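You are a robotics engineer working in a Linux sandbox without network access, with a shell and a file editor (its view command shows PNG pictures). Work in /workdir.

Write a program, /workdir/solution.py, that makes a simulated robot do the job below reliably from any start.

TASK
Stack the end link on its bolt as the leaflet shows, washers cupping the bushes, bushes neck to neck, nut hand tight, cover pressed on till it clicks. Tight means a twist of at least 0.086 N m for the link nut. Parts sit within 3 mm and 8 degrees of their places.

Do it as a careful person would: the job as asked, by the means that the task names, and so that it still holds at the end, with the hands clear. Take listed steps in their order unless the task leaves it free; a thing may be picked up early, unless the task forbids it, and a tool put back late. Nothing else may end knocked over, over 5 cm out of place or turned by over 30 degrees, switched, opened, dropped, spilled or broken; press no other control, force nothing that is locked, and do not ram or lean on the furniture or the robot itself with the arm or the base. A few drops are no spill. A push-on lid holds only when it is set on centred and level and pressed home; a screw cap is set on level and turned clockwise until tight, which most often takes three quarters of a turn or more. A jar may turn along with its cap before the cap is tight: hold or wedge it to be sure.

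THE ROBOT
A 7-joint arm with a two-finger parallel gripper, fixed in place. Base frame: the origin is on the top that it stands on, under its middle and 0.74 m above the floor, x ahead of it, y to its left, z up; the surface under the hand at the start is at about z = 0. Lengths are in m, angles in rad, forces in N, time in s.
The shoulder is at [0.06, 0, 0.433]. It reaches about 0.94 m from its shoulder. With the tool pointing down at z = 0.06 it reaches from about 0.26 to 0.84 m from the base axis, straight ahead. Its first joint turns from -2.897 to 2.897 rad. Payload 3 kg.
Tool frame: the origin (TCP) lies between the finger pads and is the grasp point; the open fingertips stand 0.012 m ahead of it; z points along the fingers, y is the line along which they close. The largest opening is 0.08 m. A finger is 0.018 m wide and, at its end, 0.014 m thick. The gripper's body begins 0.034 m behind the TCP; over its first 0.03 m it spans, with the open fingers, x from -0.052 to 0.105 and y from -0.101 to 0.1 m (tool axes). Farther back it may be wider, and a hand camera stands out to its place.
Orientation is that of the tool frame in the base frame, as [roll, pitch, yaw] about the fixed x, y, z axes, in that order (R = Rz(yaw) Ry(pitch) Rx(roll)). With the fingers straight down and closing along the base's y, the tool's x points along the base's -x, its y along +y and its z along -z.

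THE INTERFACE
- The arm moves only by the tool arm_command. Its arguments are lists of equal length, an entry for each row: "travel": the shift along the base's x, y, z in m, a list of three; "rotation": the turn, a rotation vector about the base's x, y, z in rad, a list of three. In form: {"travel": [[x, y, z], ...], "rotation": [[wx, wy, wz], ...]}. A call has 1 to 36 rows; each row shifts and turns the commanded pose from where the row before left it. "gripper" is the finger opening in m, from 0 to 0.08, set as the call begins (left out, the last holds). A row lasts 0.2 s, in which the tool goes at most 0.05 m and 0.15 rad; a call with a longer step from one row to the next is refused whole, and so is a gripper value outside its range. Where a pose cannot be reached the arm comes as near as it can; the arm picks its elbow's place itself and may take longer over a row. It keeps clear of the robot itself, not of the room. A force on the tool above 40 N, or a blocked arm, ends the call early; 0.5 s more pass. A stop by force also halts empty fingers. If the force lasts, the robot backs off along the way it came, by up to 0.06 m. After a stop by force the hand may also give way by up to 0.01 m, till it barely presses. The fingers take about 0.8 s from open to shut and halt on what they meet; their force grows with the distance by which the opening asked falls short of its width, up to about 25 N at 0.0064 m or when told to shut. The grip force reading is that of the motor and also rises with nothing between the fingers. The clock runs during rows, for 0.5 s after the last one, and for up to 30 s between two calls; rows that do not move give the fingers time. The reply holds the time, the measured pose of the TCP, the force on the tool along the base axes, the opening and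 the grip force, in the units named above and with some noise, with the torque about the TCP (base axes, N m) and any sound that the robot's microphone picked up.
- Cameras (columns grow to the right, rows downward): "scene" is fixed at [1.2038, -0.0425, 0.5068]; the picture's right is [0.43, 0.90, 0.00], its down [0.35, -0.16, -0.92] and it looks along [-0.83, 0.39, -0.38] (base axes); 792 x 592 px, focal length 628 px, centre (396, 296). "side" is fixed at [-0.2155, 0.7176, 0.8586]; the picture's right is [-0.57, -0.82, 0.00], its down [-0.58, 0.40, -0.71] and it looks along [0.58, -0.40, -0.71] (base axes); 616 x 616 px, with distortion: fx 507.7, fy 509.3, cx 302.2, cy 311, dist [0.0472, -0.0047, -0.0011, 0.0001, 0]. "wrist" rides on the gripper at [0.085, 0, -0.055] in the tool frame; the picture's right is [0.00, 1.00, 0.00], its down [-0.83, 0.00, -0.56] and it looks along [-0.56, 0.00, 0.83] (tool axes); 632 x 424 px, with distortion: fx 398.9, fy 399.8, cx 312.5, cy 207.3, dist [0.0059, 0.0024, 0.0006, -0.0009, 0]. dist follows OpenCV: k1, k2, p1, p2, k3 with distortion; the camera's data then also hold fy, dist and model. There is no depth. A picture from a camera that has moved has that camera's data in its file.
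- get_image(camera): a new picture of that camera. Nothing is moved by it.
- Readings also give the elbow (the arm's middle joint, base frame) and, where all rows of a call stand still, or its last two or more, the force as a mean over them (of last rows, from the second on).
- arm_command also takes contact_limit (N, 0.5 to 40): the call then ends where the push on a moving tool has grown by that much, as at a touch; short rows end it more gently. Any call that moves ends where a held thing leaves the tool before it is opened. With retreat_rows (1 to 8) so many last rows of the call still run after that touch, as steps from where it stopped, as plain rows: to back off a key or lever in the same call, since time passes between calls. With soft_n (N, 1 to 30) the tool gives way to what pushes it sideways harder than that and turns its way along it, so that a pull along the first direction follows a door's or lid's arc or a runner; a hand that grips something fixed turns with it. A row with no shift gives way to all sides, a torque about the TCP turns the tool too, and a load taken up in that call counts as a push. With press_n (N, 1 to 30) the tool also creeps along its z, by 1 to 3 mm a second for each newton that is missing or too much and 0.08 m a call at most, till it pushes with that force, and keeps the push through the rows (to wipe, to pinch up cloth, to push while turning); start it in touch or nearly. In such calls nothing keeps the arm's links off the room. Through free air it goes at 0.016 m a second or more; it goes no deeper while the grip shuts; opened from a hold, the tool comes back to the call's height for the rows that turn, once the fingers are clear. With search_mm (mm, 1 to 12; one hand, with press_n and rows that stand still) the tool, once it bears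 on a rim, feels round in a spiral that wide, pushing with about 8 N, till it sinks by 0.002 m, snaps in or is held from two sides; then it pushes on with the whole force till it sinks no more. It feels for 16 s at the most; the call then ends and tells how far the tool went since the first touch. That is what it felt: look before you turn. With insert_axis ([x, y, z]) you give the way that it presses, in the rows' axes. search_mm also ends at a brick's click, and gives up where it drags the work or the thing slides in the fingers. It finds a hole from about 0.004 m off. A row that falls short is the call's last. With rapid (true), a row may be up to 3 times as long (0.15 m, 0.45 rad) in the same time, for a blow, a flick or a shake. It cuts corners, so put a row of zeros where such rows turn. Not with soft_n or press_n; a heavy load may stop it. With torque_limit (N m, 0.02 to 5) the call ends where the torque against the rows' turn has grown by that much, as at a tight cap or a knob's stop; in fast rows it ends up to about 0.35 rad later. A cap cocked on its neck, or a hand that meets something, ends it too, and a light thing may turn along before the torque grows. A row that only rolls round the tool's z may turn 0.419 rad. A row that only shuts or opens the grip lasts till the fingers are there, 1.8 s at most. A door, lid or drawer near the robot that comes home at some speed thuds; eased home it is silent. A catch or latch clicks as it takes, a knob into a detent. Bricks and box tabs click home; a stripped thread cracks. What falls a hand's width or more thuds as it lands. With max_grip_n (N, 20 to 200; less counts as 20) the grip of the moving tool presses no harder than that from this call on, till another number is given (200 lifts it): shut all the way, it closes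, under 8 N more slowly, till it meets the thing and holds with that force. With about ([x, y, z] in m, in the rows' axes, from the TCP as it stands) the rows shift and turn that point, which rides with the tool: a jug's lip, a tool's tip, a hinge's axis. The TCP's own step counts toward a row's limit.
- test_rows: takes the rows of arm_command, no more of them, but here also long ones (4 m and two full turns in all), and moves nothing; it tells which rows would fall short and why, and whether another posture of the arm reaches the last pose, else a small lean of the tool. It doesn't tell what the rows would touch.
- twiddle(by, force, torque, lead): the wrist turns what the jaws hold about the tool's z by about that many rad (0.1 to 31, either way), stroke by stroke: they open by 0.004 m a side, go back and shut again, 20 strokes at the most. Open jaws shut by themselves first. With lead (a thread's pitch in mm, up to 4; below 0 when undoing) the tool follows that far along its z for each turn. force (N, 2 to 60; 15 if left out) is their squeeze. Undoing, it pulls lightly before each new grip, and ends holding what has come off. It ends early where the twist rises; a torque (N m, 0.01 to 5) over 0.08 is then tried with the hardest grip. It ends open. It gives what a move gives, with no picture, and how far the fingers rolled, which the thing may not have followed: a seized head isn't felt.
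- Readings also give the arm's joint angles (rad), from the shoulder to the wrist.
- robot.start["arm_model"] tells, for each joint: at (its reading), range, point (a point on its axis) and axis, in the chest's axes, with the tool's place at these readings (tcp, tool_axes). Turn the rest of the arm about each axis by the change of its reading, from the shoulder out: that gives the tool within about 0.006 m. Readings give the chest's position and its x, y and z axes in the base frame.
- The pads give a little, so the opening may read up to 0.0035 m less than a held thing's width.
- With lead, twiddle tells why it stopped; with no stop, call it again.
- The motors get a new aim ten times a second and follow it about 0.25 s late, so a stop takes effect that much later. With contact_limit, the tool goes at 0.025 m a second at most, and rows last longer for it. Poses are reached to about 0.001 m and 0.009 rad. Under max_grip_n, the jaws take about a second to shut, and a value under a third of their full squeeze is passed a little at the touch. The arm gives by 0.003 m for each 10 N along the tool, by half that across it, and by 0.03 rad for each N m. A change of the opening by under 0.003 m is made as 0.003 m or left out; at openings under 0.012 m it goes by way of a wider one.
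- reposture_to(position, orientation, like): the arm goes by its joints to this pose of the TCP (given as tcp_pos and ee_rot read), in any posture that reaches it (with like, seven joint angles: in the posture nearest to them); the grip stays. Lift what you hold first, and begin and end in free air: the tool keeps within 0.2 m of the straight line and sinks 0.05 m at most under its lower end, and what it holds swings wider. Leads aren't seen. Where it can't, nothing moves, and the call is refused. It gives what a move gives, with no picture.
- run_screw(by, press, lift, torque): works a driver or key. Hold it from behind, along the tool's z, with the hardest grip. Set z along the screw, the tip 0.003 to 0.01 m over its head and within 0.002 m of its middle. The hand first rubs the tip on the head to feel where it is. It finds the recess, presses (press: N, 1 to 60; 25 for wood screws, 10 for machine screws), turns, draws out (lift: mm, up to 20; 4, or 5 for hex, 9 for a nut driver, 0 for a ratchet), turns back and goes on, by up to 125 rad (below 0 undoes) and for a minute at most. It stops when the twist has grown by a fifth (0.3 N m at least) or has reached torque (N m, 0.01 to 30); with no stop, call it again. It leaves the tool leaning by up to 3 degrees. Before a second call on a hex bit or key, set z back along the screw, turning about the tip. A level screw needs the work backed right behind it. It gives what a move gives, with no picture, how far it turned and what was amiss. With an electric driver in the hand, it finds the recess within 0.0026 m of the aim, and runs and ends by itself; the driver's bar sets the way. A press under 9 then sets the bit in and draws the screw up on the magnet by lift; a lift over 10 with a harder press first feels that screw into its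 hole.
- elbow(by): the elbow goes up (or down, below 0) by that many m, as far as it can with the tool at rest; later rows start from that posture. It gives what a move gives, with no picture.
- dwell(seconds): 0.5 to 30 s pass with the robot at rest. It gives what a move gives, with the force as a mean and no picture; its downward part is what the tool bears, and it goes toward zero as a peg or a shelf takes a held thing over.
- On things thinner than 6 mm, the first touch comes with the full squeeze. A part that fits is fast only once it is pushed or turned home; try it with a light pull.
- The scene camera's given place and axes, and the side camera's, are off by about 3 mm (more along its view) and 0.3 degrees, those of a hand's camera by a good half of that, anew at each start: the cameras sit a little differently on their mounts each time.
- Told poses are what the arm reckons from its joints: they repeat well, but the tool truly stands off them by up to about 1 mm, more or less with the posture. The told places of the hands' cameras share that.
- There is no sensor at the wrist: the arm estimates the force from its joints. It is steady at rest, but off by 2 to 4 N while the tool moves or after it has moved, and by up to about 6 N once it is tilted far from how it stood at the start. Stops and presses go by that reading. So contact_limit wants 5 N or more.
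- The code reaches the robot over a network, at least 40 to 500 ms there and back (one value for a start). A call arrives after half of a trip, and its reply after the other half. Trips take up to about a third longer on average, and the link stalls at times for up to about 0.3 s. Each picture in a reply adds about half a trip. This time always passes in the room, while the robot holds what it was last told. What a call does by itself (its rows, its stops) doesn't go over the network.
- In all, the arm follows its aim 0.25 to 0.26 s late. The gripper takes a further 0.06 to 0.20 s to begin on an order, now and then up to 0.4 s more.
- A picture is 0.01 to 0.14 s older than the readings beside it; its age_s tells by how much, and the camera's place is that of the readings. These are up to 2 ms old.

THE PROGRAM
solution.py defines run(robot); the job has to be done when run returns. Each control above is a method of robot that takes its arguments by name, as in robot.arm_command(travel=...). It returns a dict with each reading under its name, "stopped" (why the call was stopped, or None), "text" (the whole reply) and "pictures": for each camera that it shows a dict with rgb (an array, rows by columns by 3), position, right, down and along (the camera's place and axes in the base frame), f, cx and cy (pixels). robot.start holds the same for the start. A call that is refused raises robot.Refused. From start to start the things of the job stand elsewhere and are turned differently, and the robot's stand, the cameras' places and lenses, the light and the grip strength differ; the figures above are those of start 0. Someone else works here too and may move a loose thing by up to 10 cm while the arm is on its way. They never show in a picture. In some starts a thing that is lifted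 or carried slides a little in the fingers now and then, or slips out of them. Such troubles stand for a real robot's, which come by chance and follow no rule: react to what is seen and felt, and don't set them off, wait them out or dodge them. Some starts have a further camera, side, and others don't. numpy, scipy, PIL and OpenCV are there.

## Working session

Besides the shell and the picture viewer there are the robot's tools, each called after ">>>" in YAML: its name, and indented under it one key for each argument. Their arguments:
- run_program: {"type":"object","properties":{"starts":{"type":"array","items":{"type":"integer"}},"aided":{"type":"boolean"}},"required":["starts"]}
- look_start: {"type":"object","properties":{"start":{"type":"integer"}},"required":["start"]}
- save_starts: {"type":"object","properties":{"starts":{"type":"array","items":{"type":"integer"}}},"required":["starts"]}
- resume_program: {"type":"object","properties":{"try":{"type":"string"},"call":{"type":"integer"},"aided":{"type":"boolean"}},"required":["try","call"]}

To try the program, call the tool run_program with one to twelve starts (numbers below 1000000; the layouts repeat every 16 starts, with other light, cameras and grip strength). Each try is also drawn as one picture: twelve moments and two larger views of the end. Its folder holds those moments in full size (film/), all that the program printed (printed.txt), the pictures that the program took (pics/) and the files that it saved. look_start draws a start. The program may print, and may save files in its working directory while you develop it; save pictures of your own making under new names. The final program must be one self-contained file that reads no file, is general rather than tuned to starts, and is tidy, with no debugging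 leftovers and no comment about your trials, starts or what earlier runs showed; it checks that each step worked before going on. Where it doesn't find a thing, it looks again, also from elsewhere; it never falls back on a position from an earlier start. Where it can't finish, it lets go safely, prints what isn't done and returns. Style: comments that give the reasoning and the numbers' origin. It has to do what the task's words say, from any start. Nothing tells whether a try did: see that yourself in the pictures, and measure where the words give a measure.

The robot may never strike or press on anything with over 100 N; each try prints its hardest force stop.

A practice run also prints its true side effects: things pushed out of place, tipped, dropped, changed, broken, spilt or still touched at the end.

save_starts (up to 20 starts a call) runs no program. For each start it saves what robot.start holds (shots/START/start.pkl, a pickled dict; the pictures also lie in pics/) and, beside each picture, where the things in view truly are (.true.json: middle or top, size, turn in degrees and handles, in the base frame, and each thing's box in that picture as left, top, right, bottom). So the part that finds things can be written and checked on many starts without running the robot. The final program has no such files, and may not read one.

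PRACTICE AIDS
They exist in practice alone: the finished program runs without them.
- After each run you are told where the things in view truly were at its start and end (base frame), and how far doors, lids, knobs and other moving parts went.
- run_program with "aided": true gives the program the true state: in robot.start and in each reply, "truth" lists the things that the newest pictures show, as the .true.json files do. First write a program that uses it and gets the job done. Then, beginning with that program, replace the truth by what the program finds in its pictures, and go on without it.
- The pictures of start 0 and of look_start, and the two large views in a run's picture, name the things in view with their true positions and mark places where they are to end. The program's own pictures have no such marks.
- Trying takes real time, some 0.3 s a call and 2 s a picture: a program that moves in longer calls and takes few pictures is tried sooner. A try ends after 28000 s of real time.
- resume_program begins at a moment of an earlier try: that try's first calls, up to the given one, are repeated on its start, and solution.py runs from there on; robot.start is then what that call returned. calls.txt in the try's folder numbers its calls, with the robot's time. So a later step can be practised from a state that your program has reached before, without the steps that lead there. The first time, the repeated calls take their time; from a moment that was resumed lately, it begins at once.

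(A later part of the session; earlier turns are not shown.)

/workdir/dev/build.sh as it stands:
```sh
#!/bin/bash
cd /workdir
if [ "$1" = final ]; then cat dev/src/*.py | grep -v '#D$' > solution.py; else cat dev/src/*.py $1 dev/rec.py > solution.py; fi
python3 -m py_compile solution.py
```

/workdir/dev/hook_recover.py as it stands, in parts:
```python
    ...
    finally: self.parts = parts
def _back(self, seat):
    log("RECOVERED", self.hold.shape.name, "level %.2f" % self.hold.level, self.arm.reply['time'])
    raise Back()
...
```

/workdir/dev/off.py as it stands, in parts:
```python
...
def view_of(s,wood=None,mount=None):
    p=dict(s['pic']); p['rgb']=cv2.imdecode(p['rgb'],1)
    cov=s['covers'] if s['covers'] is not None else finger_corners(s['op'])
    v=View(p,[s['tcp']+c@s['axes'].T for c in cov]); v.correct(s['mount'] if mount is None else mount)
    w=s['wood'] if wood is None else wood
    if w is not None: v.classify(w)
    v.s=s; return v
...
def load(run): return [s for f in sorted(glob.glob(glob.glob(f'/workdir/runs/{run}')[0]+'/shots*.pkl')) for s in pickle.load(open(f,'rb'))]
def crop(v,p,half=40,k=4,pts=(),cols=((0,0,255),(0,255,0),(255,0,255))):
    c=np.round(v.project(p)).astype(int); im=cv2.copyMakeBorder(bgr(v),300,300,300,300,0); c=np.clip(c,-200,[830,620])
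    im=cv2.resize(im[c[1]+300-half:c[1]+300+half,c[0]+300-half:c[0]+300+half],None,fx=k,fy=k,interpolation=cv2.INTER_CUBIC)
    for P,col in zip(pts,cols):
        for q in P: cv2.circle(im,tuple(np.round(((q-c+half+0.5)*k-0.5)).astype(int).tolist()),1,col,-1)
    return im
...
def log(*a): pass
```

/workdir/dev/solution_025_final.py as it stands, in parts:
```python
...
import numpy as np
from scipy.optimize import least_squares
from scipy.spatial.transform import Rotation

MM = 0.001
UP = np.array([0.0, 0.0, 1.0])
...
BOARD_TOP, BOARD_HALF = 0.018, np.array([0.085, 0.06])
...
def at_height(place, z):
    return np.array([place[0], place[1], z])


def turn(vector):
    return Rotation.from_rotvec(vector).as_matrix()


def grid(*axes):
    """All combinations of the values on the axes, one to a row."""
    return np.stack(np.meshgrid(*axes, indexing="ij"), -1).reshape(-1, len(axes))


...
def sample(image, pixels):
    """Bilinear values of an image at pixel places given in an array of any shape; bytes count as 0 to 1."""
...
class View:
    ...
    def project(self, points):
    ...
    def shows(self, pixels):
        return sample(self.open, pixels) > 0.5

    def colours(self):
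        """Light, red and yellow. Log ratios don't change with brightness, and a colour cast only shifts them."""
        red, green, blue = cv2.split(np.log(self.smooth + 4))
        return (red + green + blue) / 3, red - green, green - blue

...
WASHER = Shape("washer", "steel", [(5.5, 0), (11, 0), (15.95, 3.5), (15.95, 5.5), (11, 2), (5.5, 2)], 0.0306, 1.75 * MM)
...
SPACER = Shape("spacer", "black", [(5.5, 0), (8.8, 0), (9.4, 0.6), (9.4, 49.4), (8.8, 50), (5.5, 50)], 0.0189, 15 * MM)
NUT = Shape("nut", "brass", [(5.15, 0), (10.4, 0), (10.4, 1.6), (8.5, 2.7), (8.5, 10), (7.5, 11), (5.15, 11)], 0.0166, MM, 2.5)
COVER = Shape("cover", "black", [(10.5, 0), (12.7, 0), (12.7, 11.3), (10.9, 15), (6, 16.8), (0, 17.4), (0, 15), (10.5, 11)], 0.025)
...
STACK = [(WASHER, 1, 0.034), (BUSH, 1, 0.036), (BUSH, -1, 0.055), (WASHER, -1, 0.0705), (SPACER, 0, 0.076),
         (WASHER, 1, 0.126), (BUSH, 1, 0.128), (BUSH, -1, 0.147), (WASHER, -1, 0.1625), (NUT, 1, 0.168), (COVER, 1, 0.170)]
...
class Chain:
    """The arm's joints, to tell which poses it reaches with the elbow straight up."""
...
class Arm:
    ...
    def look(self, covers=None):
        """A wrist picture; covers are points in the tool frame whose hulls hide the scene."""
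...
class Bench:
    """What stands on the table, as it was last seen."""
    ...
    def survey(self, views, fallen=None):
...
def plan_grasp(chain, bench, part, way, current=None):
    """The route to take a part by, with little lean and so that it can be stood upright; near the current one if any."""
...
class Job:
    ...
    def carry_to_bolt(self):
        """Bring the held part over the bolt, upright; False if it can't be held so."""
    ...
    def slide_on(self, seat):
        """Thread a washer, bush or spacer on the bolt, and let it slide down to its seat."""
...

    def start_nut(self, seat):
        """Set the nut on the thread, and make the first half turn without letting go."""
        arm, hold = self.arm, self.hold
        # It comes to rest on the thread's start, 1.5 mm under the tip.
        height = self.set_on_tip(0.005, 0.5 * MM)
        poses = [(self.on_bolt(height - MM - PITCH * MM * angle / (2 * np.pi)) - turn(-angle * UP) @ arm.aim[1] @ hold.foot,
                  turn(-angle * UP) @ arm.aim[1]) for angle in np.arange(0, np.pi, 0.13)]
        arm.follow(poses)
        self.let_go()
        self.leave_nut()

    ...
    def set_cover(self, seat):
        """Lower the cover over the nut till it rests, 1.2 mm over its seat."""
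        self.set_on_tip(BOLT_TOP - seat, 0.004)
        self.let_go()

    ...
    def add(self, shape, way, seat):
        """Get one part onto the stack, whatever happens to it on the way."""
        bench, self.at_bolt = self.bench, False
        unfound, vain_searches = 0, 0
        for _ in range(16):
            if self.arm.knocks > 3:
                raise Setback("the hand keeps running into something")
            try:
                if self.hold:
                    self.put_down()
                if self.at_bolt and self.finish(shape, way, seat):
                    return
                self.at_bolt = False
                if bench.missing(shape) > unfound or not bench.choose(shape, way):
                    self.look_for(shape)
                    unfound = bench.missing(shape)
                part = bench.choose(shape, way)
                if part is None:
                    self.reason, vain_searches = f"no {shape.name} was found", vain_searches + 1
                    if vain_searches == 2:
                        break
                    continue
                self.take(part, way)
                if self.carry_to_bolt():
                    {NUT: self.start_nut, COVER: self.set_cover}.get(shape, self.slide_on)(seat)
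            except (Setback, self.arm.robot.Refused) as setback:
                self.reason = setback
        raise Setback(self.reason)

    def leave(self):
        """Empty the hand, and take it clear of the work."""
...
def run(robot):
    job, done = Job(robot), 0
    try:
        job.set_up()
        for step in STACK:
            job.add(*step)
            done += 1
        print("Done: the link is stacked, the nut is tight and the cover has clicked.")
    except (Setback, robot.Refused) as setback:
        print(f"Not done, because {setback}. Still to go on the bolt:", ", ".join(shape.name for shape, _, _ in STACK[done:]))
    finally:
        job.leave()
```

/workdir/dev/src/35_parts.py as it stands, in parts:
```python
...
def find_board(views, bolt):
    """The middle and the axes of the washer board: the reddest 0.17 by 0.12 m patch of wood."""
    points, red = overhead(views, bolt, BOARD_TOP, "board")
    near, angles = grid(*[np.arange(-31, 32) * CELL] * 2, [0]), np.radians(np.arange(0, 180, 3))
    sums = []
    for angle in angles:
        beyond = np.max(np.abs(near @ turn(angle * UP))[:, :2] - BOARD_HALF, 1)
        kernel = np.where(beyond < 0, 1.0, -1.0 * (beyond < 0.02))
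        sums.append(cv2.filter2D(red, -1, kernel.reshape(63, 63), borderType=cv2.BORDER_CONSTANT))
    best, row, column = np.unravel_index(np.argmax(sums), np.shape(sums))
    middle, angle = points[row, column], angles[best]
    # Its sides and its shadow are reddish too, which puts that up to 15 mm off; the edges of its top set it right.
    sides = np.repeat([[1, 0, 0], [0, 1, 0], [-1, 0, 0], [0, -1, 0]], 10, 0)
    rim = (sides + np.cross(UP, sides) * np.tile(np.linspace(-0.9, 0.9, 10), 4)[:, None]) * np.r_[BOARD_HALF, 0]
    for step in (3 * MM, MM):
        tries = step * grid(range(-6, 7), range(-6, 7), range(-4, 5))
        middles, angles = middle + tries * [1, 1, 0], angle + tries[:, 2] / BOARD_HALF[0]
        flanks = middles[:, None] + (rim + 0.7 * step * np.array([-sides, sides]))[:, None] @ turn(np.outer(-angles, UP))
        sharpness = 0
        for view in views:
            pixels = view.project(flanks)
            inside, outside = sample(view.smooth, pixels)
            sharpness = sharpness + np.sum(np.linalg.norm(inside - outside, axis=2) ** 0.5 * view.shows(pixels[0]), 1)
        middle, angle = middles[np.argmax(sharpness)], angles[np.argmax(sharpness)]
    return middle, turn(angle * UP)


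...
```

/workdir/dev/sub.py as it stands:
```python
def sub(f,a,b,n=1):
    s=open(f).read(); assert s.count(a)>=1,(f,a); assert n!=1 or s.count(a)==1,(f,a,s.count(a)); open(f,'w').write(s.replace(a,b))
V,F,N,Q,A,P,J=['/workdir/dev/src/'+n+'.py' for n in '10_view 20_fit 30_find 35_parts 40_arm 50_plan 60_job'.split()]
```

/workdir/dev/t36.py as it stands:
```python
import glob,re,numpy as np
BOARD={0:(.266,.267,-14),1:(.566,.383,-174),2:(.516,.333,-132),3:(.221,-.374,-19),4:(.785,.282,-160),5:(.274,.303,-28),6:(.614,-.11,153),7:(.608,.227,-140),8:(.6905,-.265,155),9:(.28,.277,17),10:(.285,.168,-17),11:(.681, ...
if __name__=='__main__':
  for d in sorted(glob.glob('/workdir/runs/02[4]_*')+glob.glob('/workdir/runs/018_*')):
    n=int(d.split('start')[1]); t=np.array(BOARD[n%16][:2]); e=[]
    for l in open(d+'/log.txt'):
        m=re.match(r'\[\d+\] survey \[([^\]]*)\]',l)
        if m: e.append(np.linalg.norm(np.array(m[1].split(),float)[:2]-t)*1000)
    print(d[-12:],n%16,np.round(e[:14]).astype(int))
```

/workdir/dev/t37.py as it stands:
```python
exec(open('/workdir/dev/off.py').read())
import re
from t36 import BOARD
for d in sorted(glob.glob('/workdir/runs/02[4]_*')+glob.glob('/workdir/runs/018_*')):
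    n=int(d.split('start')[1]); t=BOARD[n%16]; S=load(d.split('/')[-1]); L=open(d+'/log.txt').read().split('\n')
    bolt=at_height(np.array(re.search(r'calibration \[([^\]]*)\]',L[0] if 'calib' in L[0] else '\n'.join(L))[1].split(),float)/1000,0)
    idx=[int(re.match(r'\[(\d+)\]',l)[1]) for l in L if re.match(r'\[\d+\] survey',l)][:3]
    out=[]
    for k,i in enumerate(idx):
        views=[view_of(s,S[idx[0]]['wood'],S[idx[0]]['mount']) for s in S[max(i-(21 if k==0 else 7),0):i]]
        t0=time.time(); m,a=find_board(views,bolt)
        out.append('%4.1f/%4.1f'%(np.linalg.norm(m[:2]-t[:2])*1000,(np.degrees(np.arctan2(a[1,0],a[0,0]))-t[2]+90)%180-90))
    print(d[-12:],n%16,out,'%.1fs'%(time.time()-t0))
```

```bash
cd /workdir && python3 - <<'E'
exec(open('dev/sub.py').read())
s=open(Q).read()
a=s.index('    # Its sides and its shadow are reddish too'); b=s.index('    return middle, turn(angle * UP)')
s=s[:a]+'''    # Its sides and its shadow are reddish too, which puts that up to 15 mm off. Its edges set it right:
    # all round its top, and at the foot of the sides that face the camera.
    sides = np.repeat([[1, 0, 0], [0, 1, 0], [-1, 0, 0], [0, -1, 0]] * 2, 8, 0)
    rim = (sides + np.cross(UP, sides) * np.tile(np.linspace(-0.9, 0.9, 8), 8)[:, None]) * np.r_[BOARD_HALF, 0]
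    rim[32:, 2] = -BOARD_TOP
    for step in (3 * MM, MM):
        tries = step * grid(range(-6, 7), range(-6, 7), range(-3, 4))
        middles, angles = middle + tries * [1, 1, 0], angle + tries[:, 2] / BOARD_HALF[0]
        flanks = middles[:, None] + (rim + 0.7 * step * np.array([-sides, sides]))[:, None] @ turn(np.outer(-angles, UP))
        sharpness = 0
        for view in views:
            pixels = view.project(flanks)
            facing = np.sum(((view.eye - middle) @ turn(angle * UP) - rim) * sides, 1) > 0
            inside, outside = sample(view.smooth, pixels)
            sharpness += (np.linalg.norm(inside - outside, axis=2) ** 0.5 * view.shows(pixels[0])) @ (facing | (rim[:, 2] == 0))
        middle, angle = middles[np.argmax(sharpness)], angles[np.argmax(sharpness)]
'''+s[b:]
open(Q,'w').write(s)
E
python3 dev/t37.py
```

```text
018_start126 14 [' 3.6/-0.7', ' 2.3/-0.7', ' 2.3/-0.7'] 0.3s
018_start144 0 [' 1.0/-0.3'] 0.6s
018_start145 1 [' 0.8/ 0.0', ' 2.1/-0.7'] 0.3s
018_start146 2 ['11.3/ 0.4'] 0.6s
018_start147 3 [' 2.2/-0.3', ' 2.2/-0.3'] 0.3s
018_start148 4 [' 0.6/-0.3'] 0.6s
018_start149 5 [' 1.5/ 0.3', ' 1.5/ 0.3'] 0.3s
018_start151 7 [' 1.0/-0.3', ' 1.0/-0.3', ' 1.0/-0.3'] 0.3s
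018_start153 9 [' 1.4/-0.3'] 0.6s
018_start158 14 [' 1.6/-0.7', ' 0.6/-0.7', ' 1.5/-0.7'] 0.3s
024_start160 0 [' 0.3/-0.3', ' 1.2/-0.3', ' 1.2/-0.3'] 0.3s
024_start162 2 ['10.9/ 1.0', '10.9/ 0.4', '10.9/ 0.4'] 0.3s
024_start163 3 [' 1.2/-0.3', ' 1.2/-0.3', ' 1.2/-0.3'] 0.3s
024_start166 6 [' 1.3/ 0.3', '12.6/ 0.7', '13.1/ 0.0'] 0.3s
024_start168 8 [' 2.1/-0.3', ' 2.1/-0.7', ' 2.1/-0.7'] 0.3s
024_start170 10 [' 1.1/-0.0', ' 1.1/ 0.3', ' 1.1/ 0.3'] 0.3s
024_start172 12 [' 2.9/ 0.0', ' 2.9/ 0.0', ' 2.9/ 0.0'] 0.3s
024_start174 14 [' 1.4/ 0.0', ' 1.4/ 0.0', ' 1.4/ 0.0'] 0.3s
```

```bash
cd /workdir && cat > dev/t38.py <<'E'
exec(open('/workdir/dev/off.py').read())
import re
from t36 import BOARD
rows=[]
for run,k in (('024_start162',1),('024_start166',1),('018_start146',0)):
    d='/workdir/runs/'+run; n=int(d.split('start')[1]); t=BOARD[n%16]; S=load(run); L=open(d+'/log.txt').read().split('\n')
    bolt=at_height(np.array(re.search(r'calibration \[([^\]]*)\]','\n'.join(L))[1].split(),float)/1000,0)
    idx=[int(re.match(r'\[(\d+)\]',l)[1]) for l in L if re.match(r'\[\d+\] survey',l)]; i=idx[k]
    views=[view_of(s,S[idx[0]]['wood'],S[idx[0]]['mount']) for s in S[max(i-(21 if k==0 else 7),0):i]]
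    m,a=find_board(views,bolt); T=at_height(t,BOARD_TOP); A=turn(np.radians(t[2])*UP)
    loop=np.concatenate([np.linspace(p,q,30) for p,q in zip([(1,1,0),(1,-1,0),(-1,-1,0),(-1,1,0)],[(1,-1,0),(-1,-1,0),(-1,1,0),(1,1,0)])])*np.r_[BOARD_HALF,0]
    best=sorted(views,key=lambda v:-v.shows(v.project(T+loop@A.T)).sum())[:3]
    print(m-T)
    rows.append(np.hstack([crop(v,T,half=105,k=2,pts=(v.project(m+loop@a.T),v.project(T+loop@A.T))) for v in best]))
cv2.imwrite('/workdir/dev/o.png',np.vstack(rows))
E
python3 dev/t38.py
```

```text
[ 0.007 -0.008  0.   ]
[-0.006 -0.011  0.   ]
[ 0.008 -0.008  0.   ]
```

View /workdir/dev/o.png

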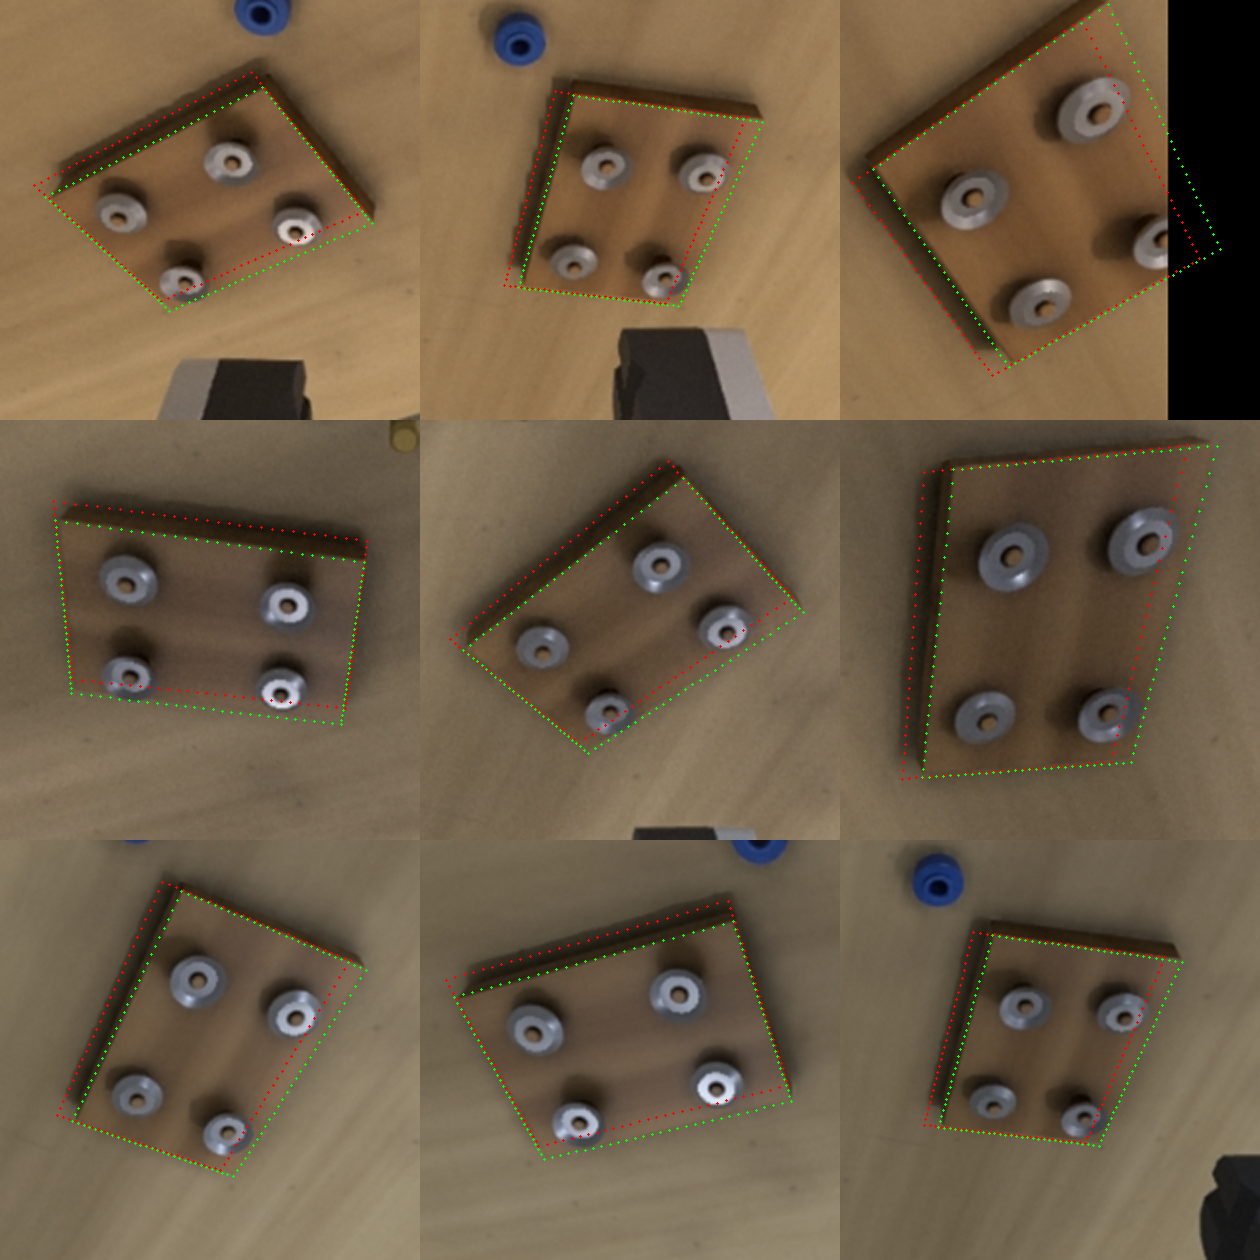

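```bash
cd /workdir && python3 - <<'E'
exec(open('dev/sub.py').read())
s=open(Q).read()
a=s.index('    # Its sides and its shadow are reddish too'); b=s.index('    return middle, turn(angle * UP)')
s=s[:a]+'''    # Its sides are reddish too, which puts that up to 15 mm off. The edges of its top set it right:
    # the top is lighter than the sides that face the camera, and redder than the table behind it.
    sides = np.repeat([[1, 0, 0], [0, 1, 0], [-1, 0, 0], [0, -1, 0]], 10, 0)
    rim = (sides + np.cross(UP, sides) * np.tile(np.linspace(-0.9, 0.9, 10), 4)[:, None]) * np.r_[BOARD_HALF, 0]
    for step in (3 * MM, MM):
        tries = step * grid(range(-6, 7), range(-6, 7), range(-3, 4))
        middles, angles = middle + tries * [1, 1, 0], angle + tries[:, 2] / BOARD_HALF[0]
        flanks = middles[:, None] + (rim + (step + MM) / 2 * np.array([-sides, sides]))[:, None] @ turn(np.outer(-angles, UP))
        worth = 0
        for view in views:
            pixels = view.project(flanks)
            facing = np.sum(((view.eye - middle) @ turn(angle * UP) - rim) * sides, 1) > 0.03
            inside, outside = np.where(facing, 2 * sample(view.colours()[0], pixels), sample(view.masks["board"], pixels))
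            worth += np.sum(np.clip(inside - outside, -0.5, 0.5) * view.shows(pixels[0]), 1)
        middle, angle = middles[np.argmax(worth)], angles[np.argmax(worth)]
'''+s[b:]
open(Q,'w').write(s)
E
python3 dev/t37.py
```

```text
018_start126 14 [' 3.6/ 0.0', ' 3.6/ 0.0', ' 4.1/-0.7'] 0.3s
018_start144 0 [' 1.0/-0.3'] 0.5s
018_start145 1 [' 2.8/ 0.0', ' 2.8/-0.7'] 0.3s
018_start146 2 [' 1.8/ 1.0'] 0.5s
018_start147 3 [' 2.4/ 0.3', ' 2.2/-0.3'] 0.3s
018_start148 4 [' 0.9/-0.3'] 0.5s
018_start149 5 [' 2.4/ 0.3', ' 3.0/ 0.3'] 0.3s
018_start151 7 [' 1.0/-0.3', ' 1.0/-0.3', ' 1.0/-0.3'] 0.3s
018_start153 9 [' 1.4/-0.3'] 0.5s
018_start158 14 [' 0.6/-0.7', ' 0.6/-0.7', ' 0.6/ 0.0'] 0.3s
024_start160 0 [' 0.9/-0.3', ' 0.3/-0.3', ' 0.3/-0.3'] 0.3s
024_start162 2 [' 1.9/ 1.0', ' 1.9/-0.3', ' 1.9/ 0.4'] 0.3s
024_start163 3 [' 1.2/-0.3', ' 1.2/-0.3', ' 1.2/-0.3'] 0.3s
024_start166 6 [' 2.5/ 0.3', ' 2.3/ 0.0', ' 2.3/ 0.0'] 0.3s
024_start168 8 [' 4.1/-0.3', ' 3.1/ 0.0', ' 3.1/ 0.0'] 0.3s
024_start170 10 [' 1.1/-0.0', ' 0.7/ 0.3', ' 0.7/ 0.3'] 0.3s
024_start172 12 [' 4.0/ 0.0', ' 3.9/ 0.0', ' 2.9/ 0.0'] 0.3s
024_start174 14 [' 2.2/ 0.0', ' 2.2/ 0.0', ' 2.2/ 0.0'] 0.3s
```

```bash
cd /workdir; cat > dev/t39.py <<'E'
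exec(open('/workdir/dev/off.py').read())
import re
chain=Chain(pickle.load(open('/workdir/shots/126/start.pkl','rb')))
def bench_at(run,ends,shape):
    d='/workdir/runs/'+run; S=load(run); L=open(d+'/log.txt').read().split('\n')
    bolt=at_height(np.array(re.search(r'calibration \[([^\]]*)\]','\n'.join(L))[1].split(),float)/1000,0)
    i=[int(re.match(r'\[(\d+)\]',l)[1]) for l in L if re.match(r'\[\d+\] survey',l)][0]
    vs=lambda a,b:[view_of(s,S[i]['wood'],S[i]['mount']) for s in S[a:b]]
    b=Bench(vs(i-21,i),bolt); old=list(b.parts)
    for e in ends: b.survey(vs(e-7,e),shape)
    return b,[p for p in b.parts if p not in old and p.shape is shape]
if __name__=='__main__':
  for run,ends,shape in (('024_start166',[55,214],WASHER),('024_start170',[222],SPACER)):
    b,new=bench_at(run,ends,shape)
    for p in new:
      for insp in (False,True):
        p.inspected=insp; r=plan_grasp(chain,b,p,1 if shape is not SPACER else 0)
        print(run,p.shape.name,p.position,p.axes[:,2],'%.2f %.2f'%(p.score,p.merit),insp,r and ('twist %.1f lean %.2f gap %.1f'%(r.twist,r.lean,r.gap*1000),r.goal))
E
python3 dev/t39.py
```

```text
024_start166 washer [ 0.525 -0.151 -0.   ] [0. 0. 1.] 1.00 2.03 False ('twist 1.4 lean 0.00 gap 1.6', array([ 0.525, -0.151,  0.015]))
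024_start166 washer [ 0.525 -0.151 -0.   ] [0. 0. 1.] 1.00 2.03 True ('twist 1.4 lean 0.00 gap 1.6', array([ 0.525, -0.151,  0.015]))
024_start166 washer [ 0.596 -0.173  0.011] [-0.417 -0.821  0.39 ] 0.83 1.77 False ('twist 1.4 lean -0.50 gap -1.7', array([ 0.592, -0.179,  0.019]))
024_start166 washer [ 0.596 -0.173  0.011] [-0.417 -0.821  0.39 ] 0.83 1.77 True ('twist 1.4 lean -0.50 gap -1.7', array([ 0.592, -0.179,  0.019]))
024_start170 spacer [0.337 0.152 0.024] [ 0.95   0.312 -0.006] 0.67 0.81 False ('twist 0.1 lean 0.00 gap 1.3', array([0.337, 0.152, 0.033]))
024_start170 spacer [0.337 0.152 0.024] [ 0.95   0.312 -0.006] 0.67 0.81 True ('twist 3.0 lean 0.60 gap -2.0', array([0.337, 0.152, 0.036]))
```

```bash
cd /workdir && python3 - <<'E'
import cv2,glob,numpy as np
ims=[]
for r in ('168','174'):
    f=sorted(glob.glob(f'runs/024_start{r}/film/*.png')); print(f[-3:])
    im=cv2.imread(f'runs/024_start{r}/film.png'); print(im.shape)
    ims.append(im[600:])
cv2.imwrite('dev/o.png',np.vstack(ims))
E
grep -h "DROP bush" runs/024_start1{68,74}/log.txt; grep -h "^\[244\]     bush\|^\[167\]     bush" runs/024_start168/log.txt;  tail -12 runs/024_start174/log.txt | cut -c1-140
```

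```text
['runs/024_start168/film/09_1360s.png', 'runs/024_start168/film/10_1595s.png', 'runs/024_start168/film/11_1901s.png']
(1000, 1280, 3)
['runs/024_start174/film/09_1280s.png', 'runs/024_start174/film/10_1589s.png', 'runs/024_start174/film/11_1903s.png']
(1000, 1280, 3)
[25] DROP bush [ 0.356 -0.349  0.25 ] 0.073 97.4
[160] DROP bush [ 0.36  -0.283  0.251] 0.040 1236.7
[186] DROP bush [0.393 0.312 0.25 ] 0.048 1514.3
[167]     bush [ 0.118 -0.189  0.008] [ 0.  0. -1.] 0.98 1.75
[167]     bush [ 0.407 -0.158  0.007] [ 0.  0. -1.] 1.00 1.65
[167]     bush [ 0.003 -0.304  0.008] [0. 0. 1.] 0.96 1.53
[244]     bush [ 0.118 -0.189  0.008] [ 0.  0. -1.] 0.98 1.75
[244]     bush [ 0.407 -0.158  0.007] [ 0.  0. -1.] 1.00 1.65
[244]     bush [ 0.003 -0.304  0.008] [0. 0. 1.] 0.96 1.53
[256]     washer [0.058 0.382 0.028] [ 0.  0. -1.] 1.00 1.71
[263] survey [0.11  0.346 0.018] [[[0.474, 0.504], [0.622, 0.51]], [[-0.058, 0.458], [0.362, 0.494]]]
[263]     washer [0.406 0.163 0.002] [-0.  0.  1.] 1.00 2.57
[263]     washer [0.546 0.242 0.001] [ 0.  0. -1.] 0.99 2.50
[263]     bush [0.645 0.297 0.007] [ 0.  0. -1.] 0.99 2.25
[263]     cover [0.279 0.403 0.006] [-0. -0.  1.] 1.00 2.02
[263]     bush [0.412 0.356 0.008] [ 0.  0. -1.] 1.00 2.00
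[263]     spacer [0.444 0.07  0.022] [-0.  0.  1.] 0.87 2.25
[263]     washer [0.054 0.318 0.031] [0. 0. 1.] 1.00 1.91
[263]     bush [0.748 0.305 0.007] [0. 0. 1.] 0.98 1.95
[263]     nut [0.497 0.209 0.003] [0. 0. 1.] 0.98 1.82
[263]     washer [0.058 0.382 0.028] [ 0.  0. -1.] 1.00 1.71
```

View /workdir/dev/o.png

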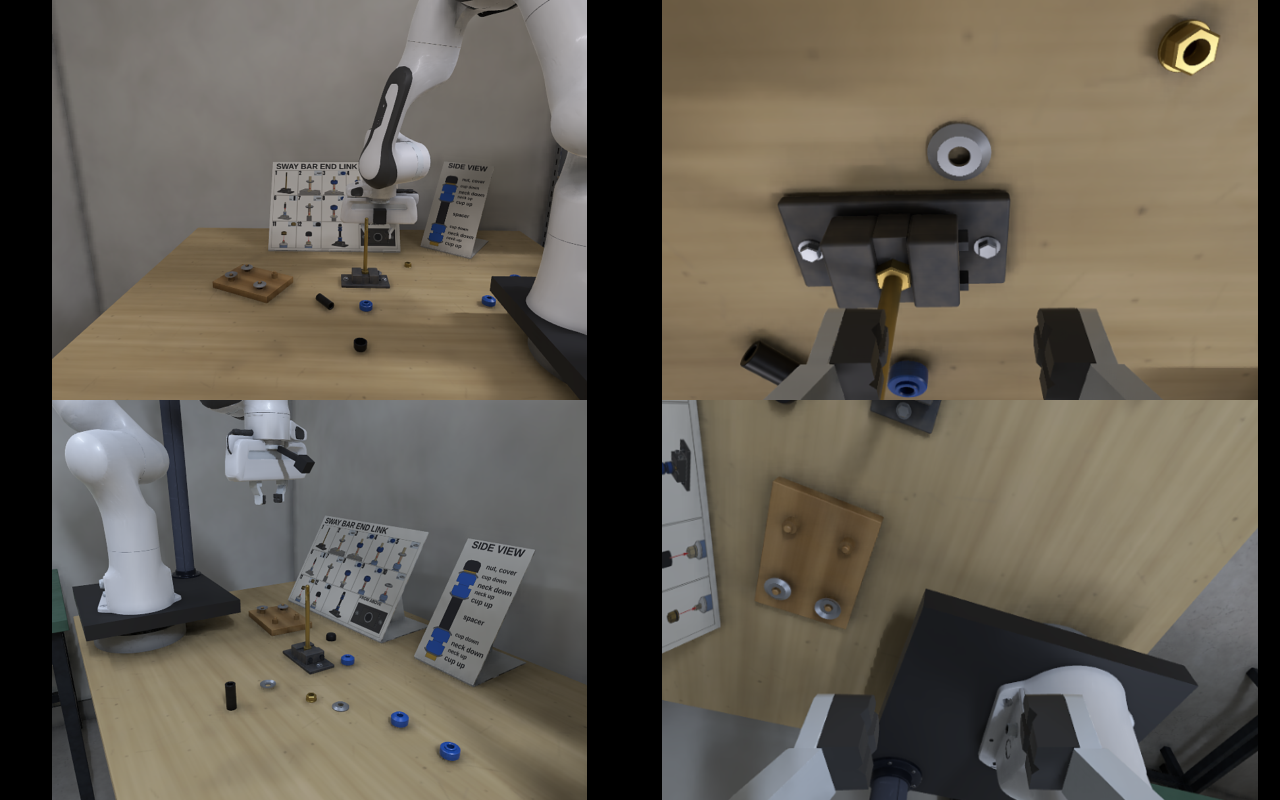

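```bash
cd /workdir && cat > dev/lint.py <<'E'
import ast,re,collections,builtins
src=open('/workdir/solution.py').read(); t=ast.parse(src); L=src.split('\n')
loads=collections.Counter(n.id for n in ast.walk(t) if isinstance(n,ast.Name) and isinstance(n.ctx,ast.Load))
attrs=collections.Counter(n.attr for n in ast.walk(t) if isinstance(n,ast.Attribute) and isinstance(n.ctx,ast.Load))
stores={n.id for n in ast.walk(t) if isinstance(n,ast.Name) and isinstance(n.ctx,ast.Store)}|{n.name for n in ast.walk(t) if isinstance(n,(ast.FunctionDef,ast.ClassDef))}|{a.arg for n in ast.walk(t) if isinstance(n,ast.arguments) for a in n.args+[x for x in (n.kwarg,n.vararg) if x]}|{(a.asname or a.name) for n in ast.walk(t) if isinstance(n,(ast.Import,ast.ImportFrom)) for a in n.names}|{n.name for n in ast.walk(t) if isinstance(n,ast.ExceptHandler)}
print('undefined',[n for n in loads if n not in stores and not hasattr(builtins,n)])
print('unused',[n for n in stores if n and not loads[n] and not attrs[n] and n not in('_','run','__init__')])
print('attrs never read',{n.attr for n in ast.walk(t) if isinstance(n,ast.Attribute) and isinstance(n.ctx,ast.Store) and not attrs[n.attr]})
for f in ast.walk(t):
    if isinstance(f,ast.FunctionDef):
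        ld={n.id for n in ast.walk(f) if isinstance(n,ast.Name) and isinstance(n.ctx,ast.Load)}
        st={n.id for n in ast.walk(f) if isinstance(n,ast.Name) and isinstance(n.ctx,ast.Store)}|{a.arg for a in f.args.args}
        if st-ld-{'_','self'}: print(f.name,'unused local',st-ld-{'_','self'})
print('lines',len(L),{k:sum(len(l)>k for l in L) for k in (120,130,140,150)})
for i,l in enumerate(L):
    if re.search(r'\b(start \d|trial|earlier run|debug|TODO|log\()',l): print(i,l)
E
dev/build.sh final; python3 dev/lint.py
```

```text
undefined []
unused ['least_squares']
attrs never read set()
start_nut unused local {'seat'}
lines 1557 {120: 51, 130: 16, 140: 2, 150: 0}
102         red, green, blue = cv2.split(np.log(self.smooth + 4))
```

```bash
cd /workdir && python3 - <<'E'
exec(open('dev/sub.py').read())
sub(V,'from scipy.optimize import least_squares\n','')
sub(J,'def start_nut(self, seat):','def start_nut(self):')
sub(J,'''                if self.carry_to_bolt():
                    {NUT: self.start_nut, COVER: self.set_cover}.get(shape, self.slide_on)(seat)
''','''                if not self.carry_to_bolt():
                    continue   # the next round puts it down, turned toward the right way up
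                if shape is NUT:
                    self.start_nut()
                elif shape is COVER:
                    self.set_cover(seat)
                else:
                    self.slide_on(seat)
''')
sub(J,'''    except (Setback, robot.Refused) as setback:
        print(f"Not done, because {setback}. Still to go on the bolt:", ", ".join(shape.name for shape, _, _ in STACK[done:]))
    finally:
        job.leave()
        job.arm.look()  #D
''','''    except Exception as trouble:   # whatever it was, what is left to do is told and the hand is emptied
        if not isinstance(trouble, (Setback, robot.Refused)): raise  #D
        print(f"Not done: {trouble}. Still to go on the bolt:", ", ".join(shape.name for shape, _, _ in STACK[done:]))
    if job.bench:   # before that, the hand has stayed high and empty
        job.leave()
    job.arm.look()  #D
''')
sub('dev/hook_recover.py','def _back(self, seat):','def _back(self, *seat):')
E
dev/build.sh final; awk 'length>125{print FILENAME": "FNR": "$0}' dev/src/*.py | grep -v '#D$'
```

```text
dev/src/20_fit.py: 34:         self.depths = 0.1 * MM * (cv2.distanceTransform(solid, cv2.DIST_L2, 3) - cv2.distanceTransform(1 - solid, cv2.DIST_L2, 3))
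dev/src/20_fit.py: 39:         return np.where((points[..., 2] > self.hexagon) & (np.hypot(points[..., 0], points[..., 1]) > 6.5 * MM), np.cos(angle), 1)
dev/src/20_fit.py: 74:         normals, outer = np.c_[along[:, 1], -along[:, 0]], np.arange(len(points)) < count   # outward, as the hull runs anticlockwise
dev/src/20_fit.py: 98:         return np.sum((self.view.project(position + self.points @ axes.T) - self.found) * self.normals, 1) + bias * self.outer
dev/src/20_fit.py: 170: NUT = Shape("nut", "brass", [(5.15, 0), (10.4, 0), (10.4, 1.6), (8.5, 2.7), (8.5, 10), (7.5, 11), (5.15, 11)], 0.0166, MM, 2.5)
dev/src/20_fit.py: 171: COVER = Shape("cover", "black", [(10.5, 0), (12.7, 0), (12.7, 11.3), (10.9, 15), (6, 16.8), (0, 17.4), (0, 15), (10.5, 11)], 0.025)
dev/src/30_find.py: 98:             off = np.abs(depths - heights * np.tan(SHEET_LEAN))[(places > low) & (places < high) & (np.abs(depths - 0.07) < 0.08)]
dev/src/35_parts.py: 43:         flanks = middles[:, None] + (rim + (step + MM) / 2 * np.array([-sides, sides]))[:, None] @ turn(np.outer(-angles, UP))
dev/src/35_parts.py: 147:                     for axes in [self.axes, self.axes @ FLIP] + (ANY_WAY if any_way else []) for spin in self.shape.spins), key=merit)
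dev/src/35_parts.py: 167:     scores = [max(blob_score(view, shape, place, axes) or 0 for axes in (ANY_WAY[::3] if any_way else [part.axes])) for view in views]
dev/src/35_parts.py: 168:     showing = sorted((view for view, score in zip(views, scores) if score > 0.1), key=lambda view: np.linalg.norm(view.eye - place))
dev/src/35_parts.py: 187:                 if (z < BOARD_TOP or on_board(board, place)) and all(np.linalg.norm(place - other) > 0.01 for other in tried):
dev/src/50_plan.py: 50:             if all(np.linalg.norm(np.linspace(*old[:2], 50) - (start + end) / 2, axis=1).min() > 0.02 for old in self.sheets):
dev/src/50_plan.py: 90:             return not part.trusted, len(self.failures(part)) > 1, tilt, tilt * part.inspected, np.linalg.norm(part.position - self.bolt)
dev/src/50_plan.py: 129:             side = [z * UP + depth * back for z in heights for depth in np.arange(z * np.tan(SHEET_LEAN), 0.19 - 0.2 * z, 0.015)]
dev/src/50_plan.py: 132:         groups += [(part.position + part.shape.corners[::6] @ part.axes.T, 0.002) for part in self.parts if part is not target]
dev/src/50_plan.py: 136:         return balls[(balls[:, 2] + balls[:, 3] > target.floor + 0.002) | (np.linalg.norm(balls[:, :3] - target.position, axis=1) > 0.06)]
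dev/src/50_plan.py: 189:         axes, gap, reached = tool_axes(bearing(points.T) + twists, leans), np.full(len(points), -1.0), np.nonzero(room > 0)[0]
dev/src/50_plan.py: 212:                 gate = at_height(SHOULDER, TRANSIT) + np.clip(np.linalg.norm(hover[:2] - SHOULDER[:2]), *limits) * heading(bearing(hover))
dev/src/50_plan.py: 256:         cost -= (leans == current.lean) * (np.abs(twists - current.twist) < 0.55) * (1 - 0.5 * np.abs(twists - current.twist))
dev/src/50_plan.py: 278:     route = Planner(chain, bench.bolt, bench.balls(part), part.shape.width).best(grasp_point(part, leans), twists, leans, cost)
dev/src/50_plan.py: 289:     goals += 0.006 * asides[:, None] * unit(axes[..., 0] * [1, 1, 0]) + np.outer(lifts * np.maximum(highest - goals[:, 2], 0), UP)
dev/src/50_plan.py: 303:     return planner.best(goal, TWISTS, lean, np.where(blocked, np.inf, np.minimum(5 * np.abs(TWISTS - twist), 1) + 0.05 * np.abs(TWISTS - 0.8)))
dev/src/60_job.py: 51:         slid = [fit(tcp + tool @ (turn([0, angle, 0]) @ self.offset + [x, 0, z]), tool @ turn([0, angle, 0]) @ self.axes, (8, 5, 3))
dev/src/60_job.py: 52:                 for x, z, angle in grid(MM * np.array([-4, 0, 4]), MM * np.array([-6, -2, 2, 6, 10]), [-0.3, -0.15, 0, 0.15, 0.3])]
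dev/src/60_job.py: 109:                                            np.concatenate([view.told_eye - view.hand[0] for view in near]), rcond=None)[0][:3]
dev/src/60_job.py: 253:         self.move([(grasp_point(part, route.lean) + aside + 0.05 * UP, route.axes)], f"over the {name}", step=0.005, contact_limit=8)
dev/src/60_job.py: 304:         route = hold.square and fits_bolt(hold.shape, hold.level) and plan_to_bolt(arm.chain, self.bench, hold.shape, hold.level, arm.twist)
dev/src/60_job.py: 314:         fit = Fit([view], TIP, at_height(self.bench.bolt, self.tip[2] - TIP.height / 2), [MM, MM, 0, 0, 0, 0], reaches=(6, 3, 2, 2))
dev/src/60_job.py: 335:                 arm.note(arm.robot.arm_command(travel=[[0, 0, 0]] * 3, rotation=[[0, 0, 0]] * 3, press_n=8, search_mm=2, insert_axis=[0, 0, -1]))
dev/src/60_job.py: 385:             self.move([(at_height(bolt, TRANSIT - 0.02) + back * route.axes[:, 0], route.axes)], "over the bolt", contact_limit=8)
dev/src/60_job.py: 389:         fits = [Fit(views, shape, self.on_bolt(z), [0.5 * MM, 0.5 * MM, 1.5 * MM, 0, 0, 0.2 * (shape is NUT)], axes, reaches=(5, 3, 2))
```

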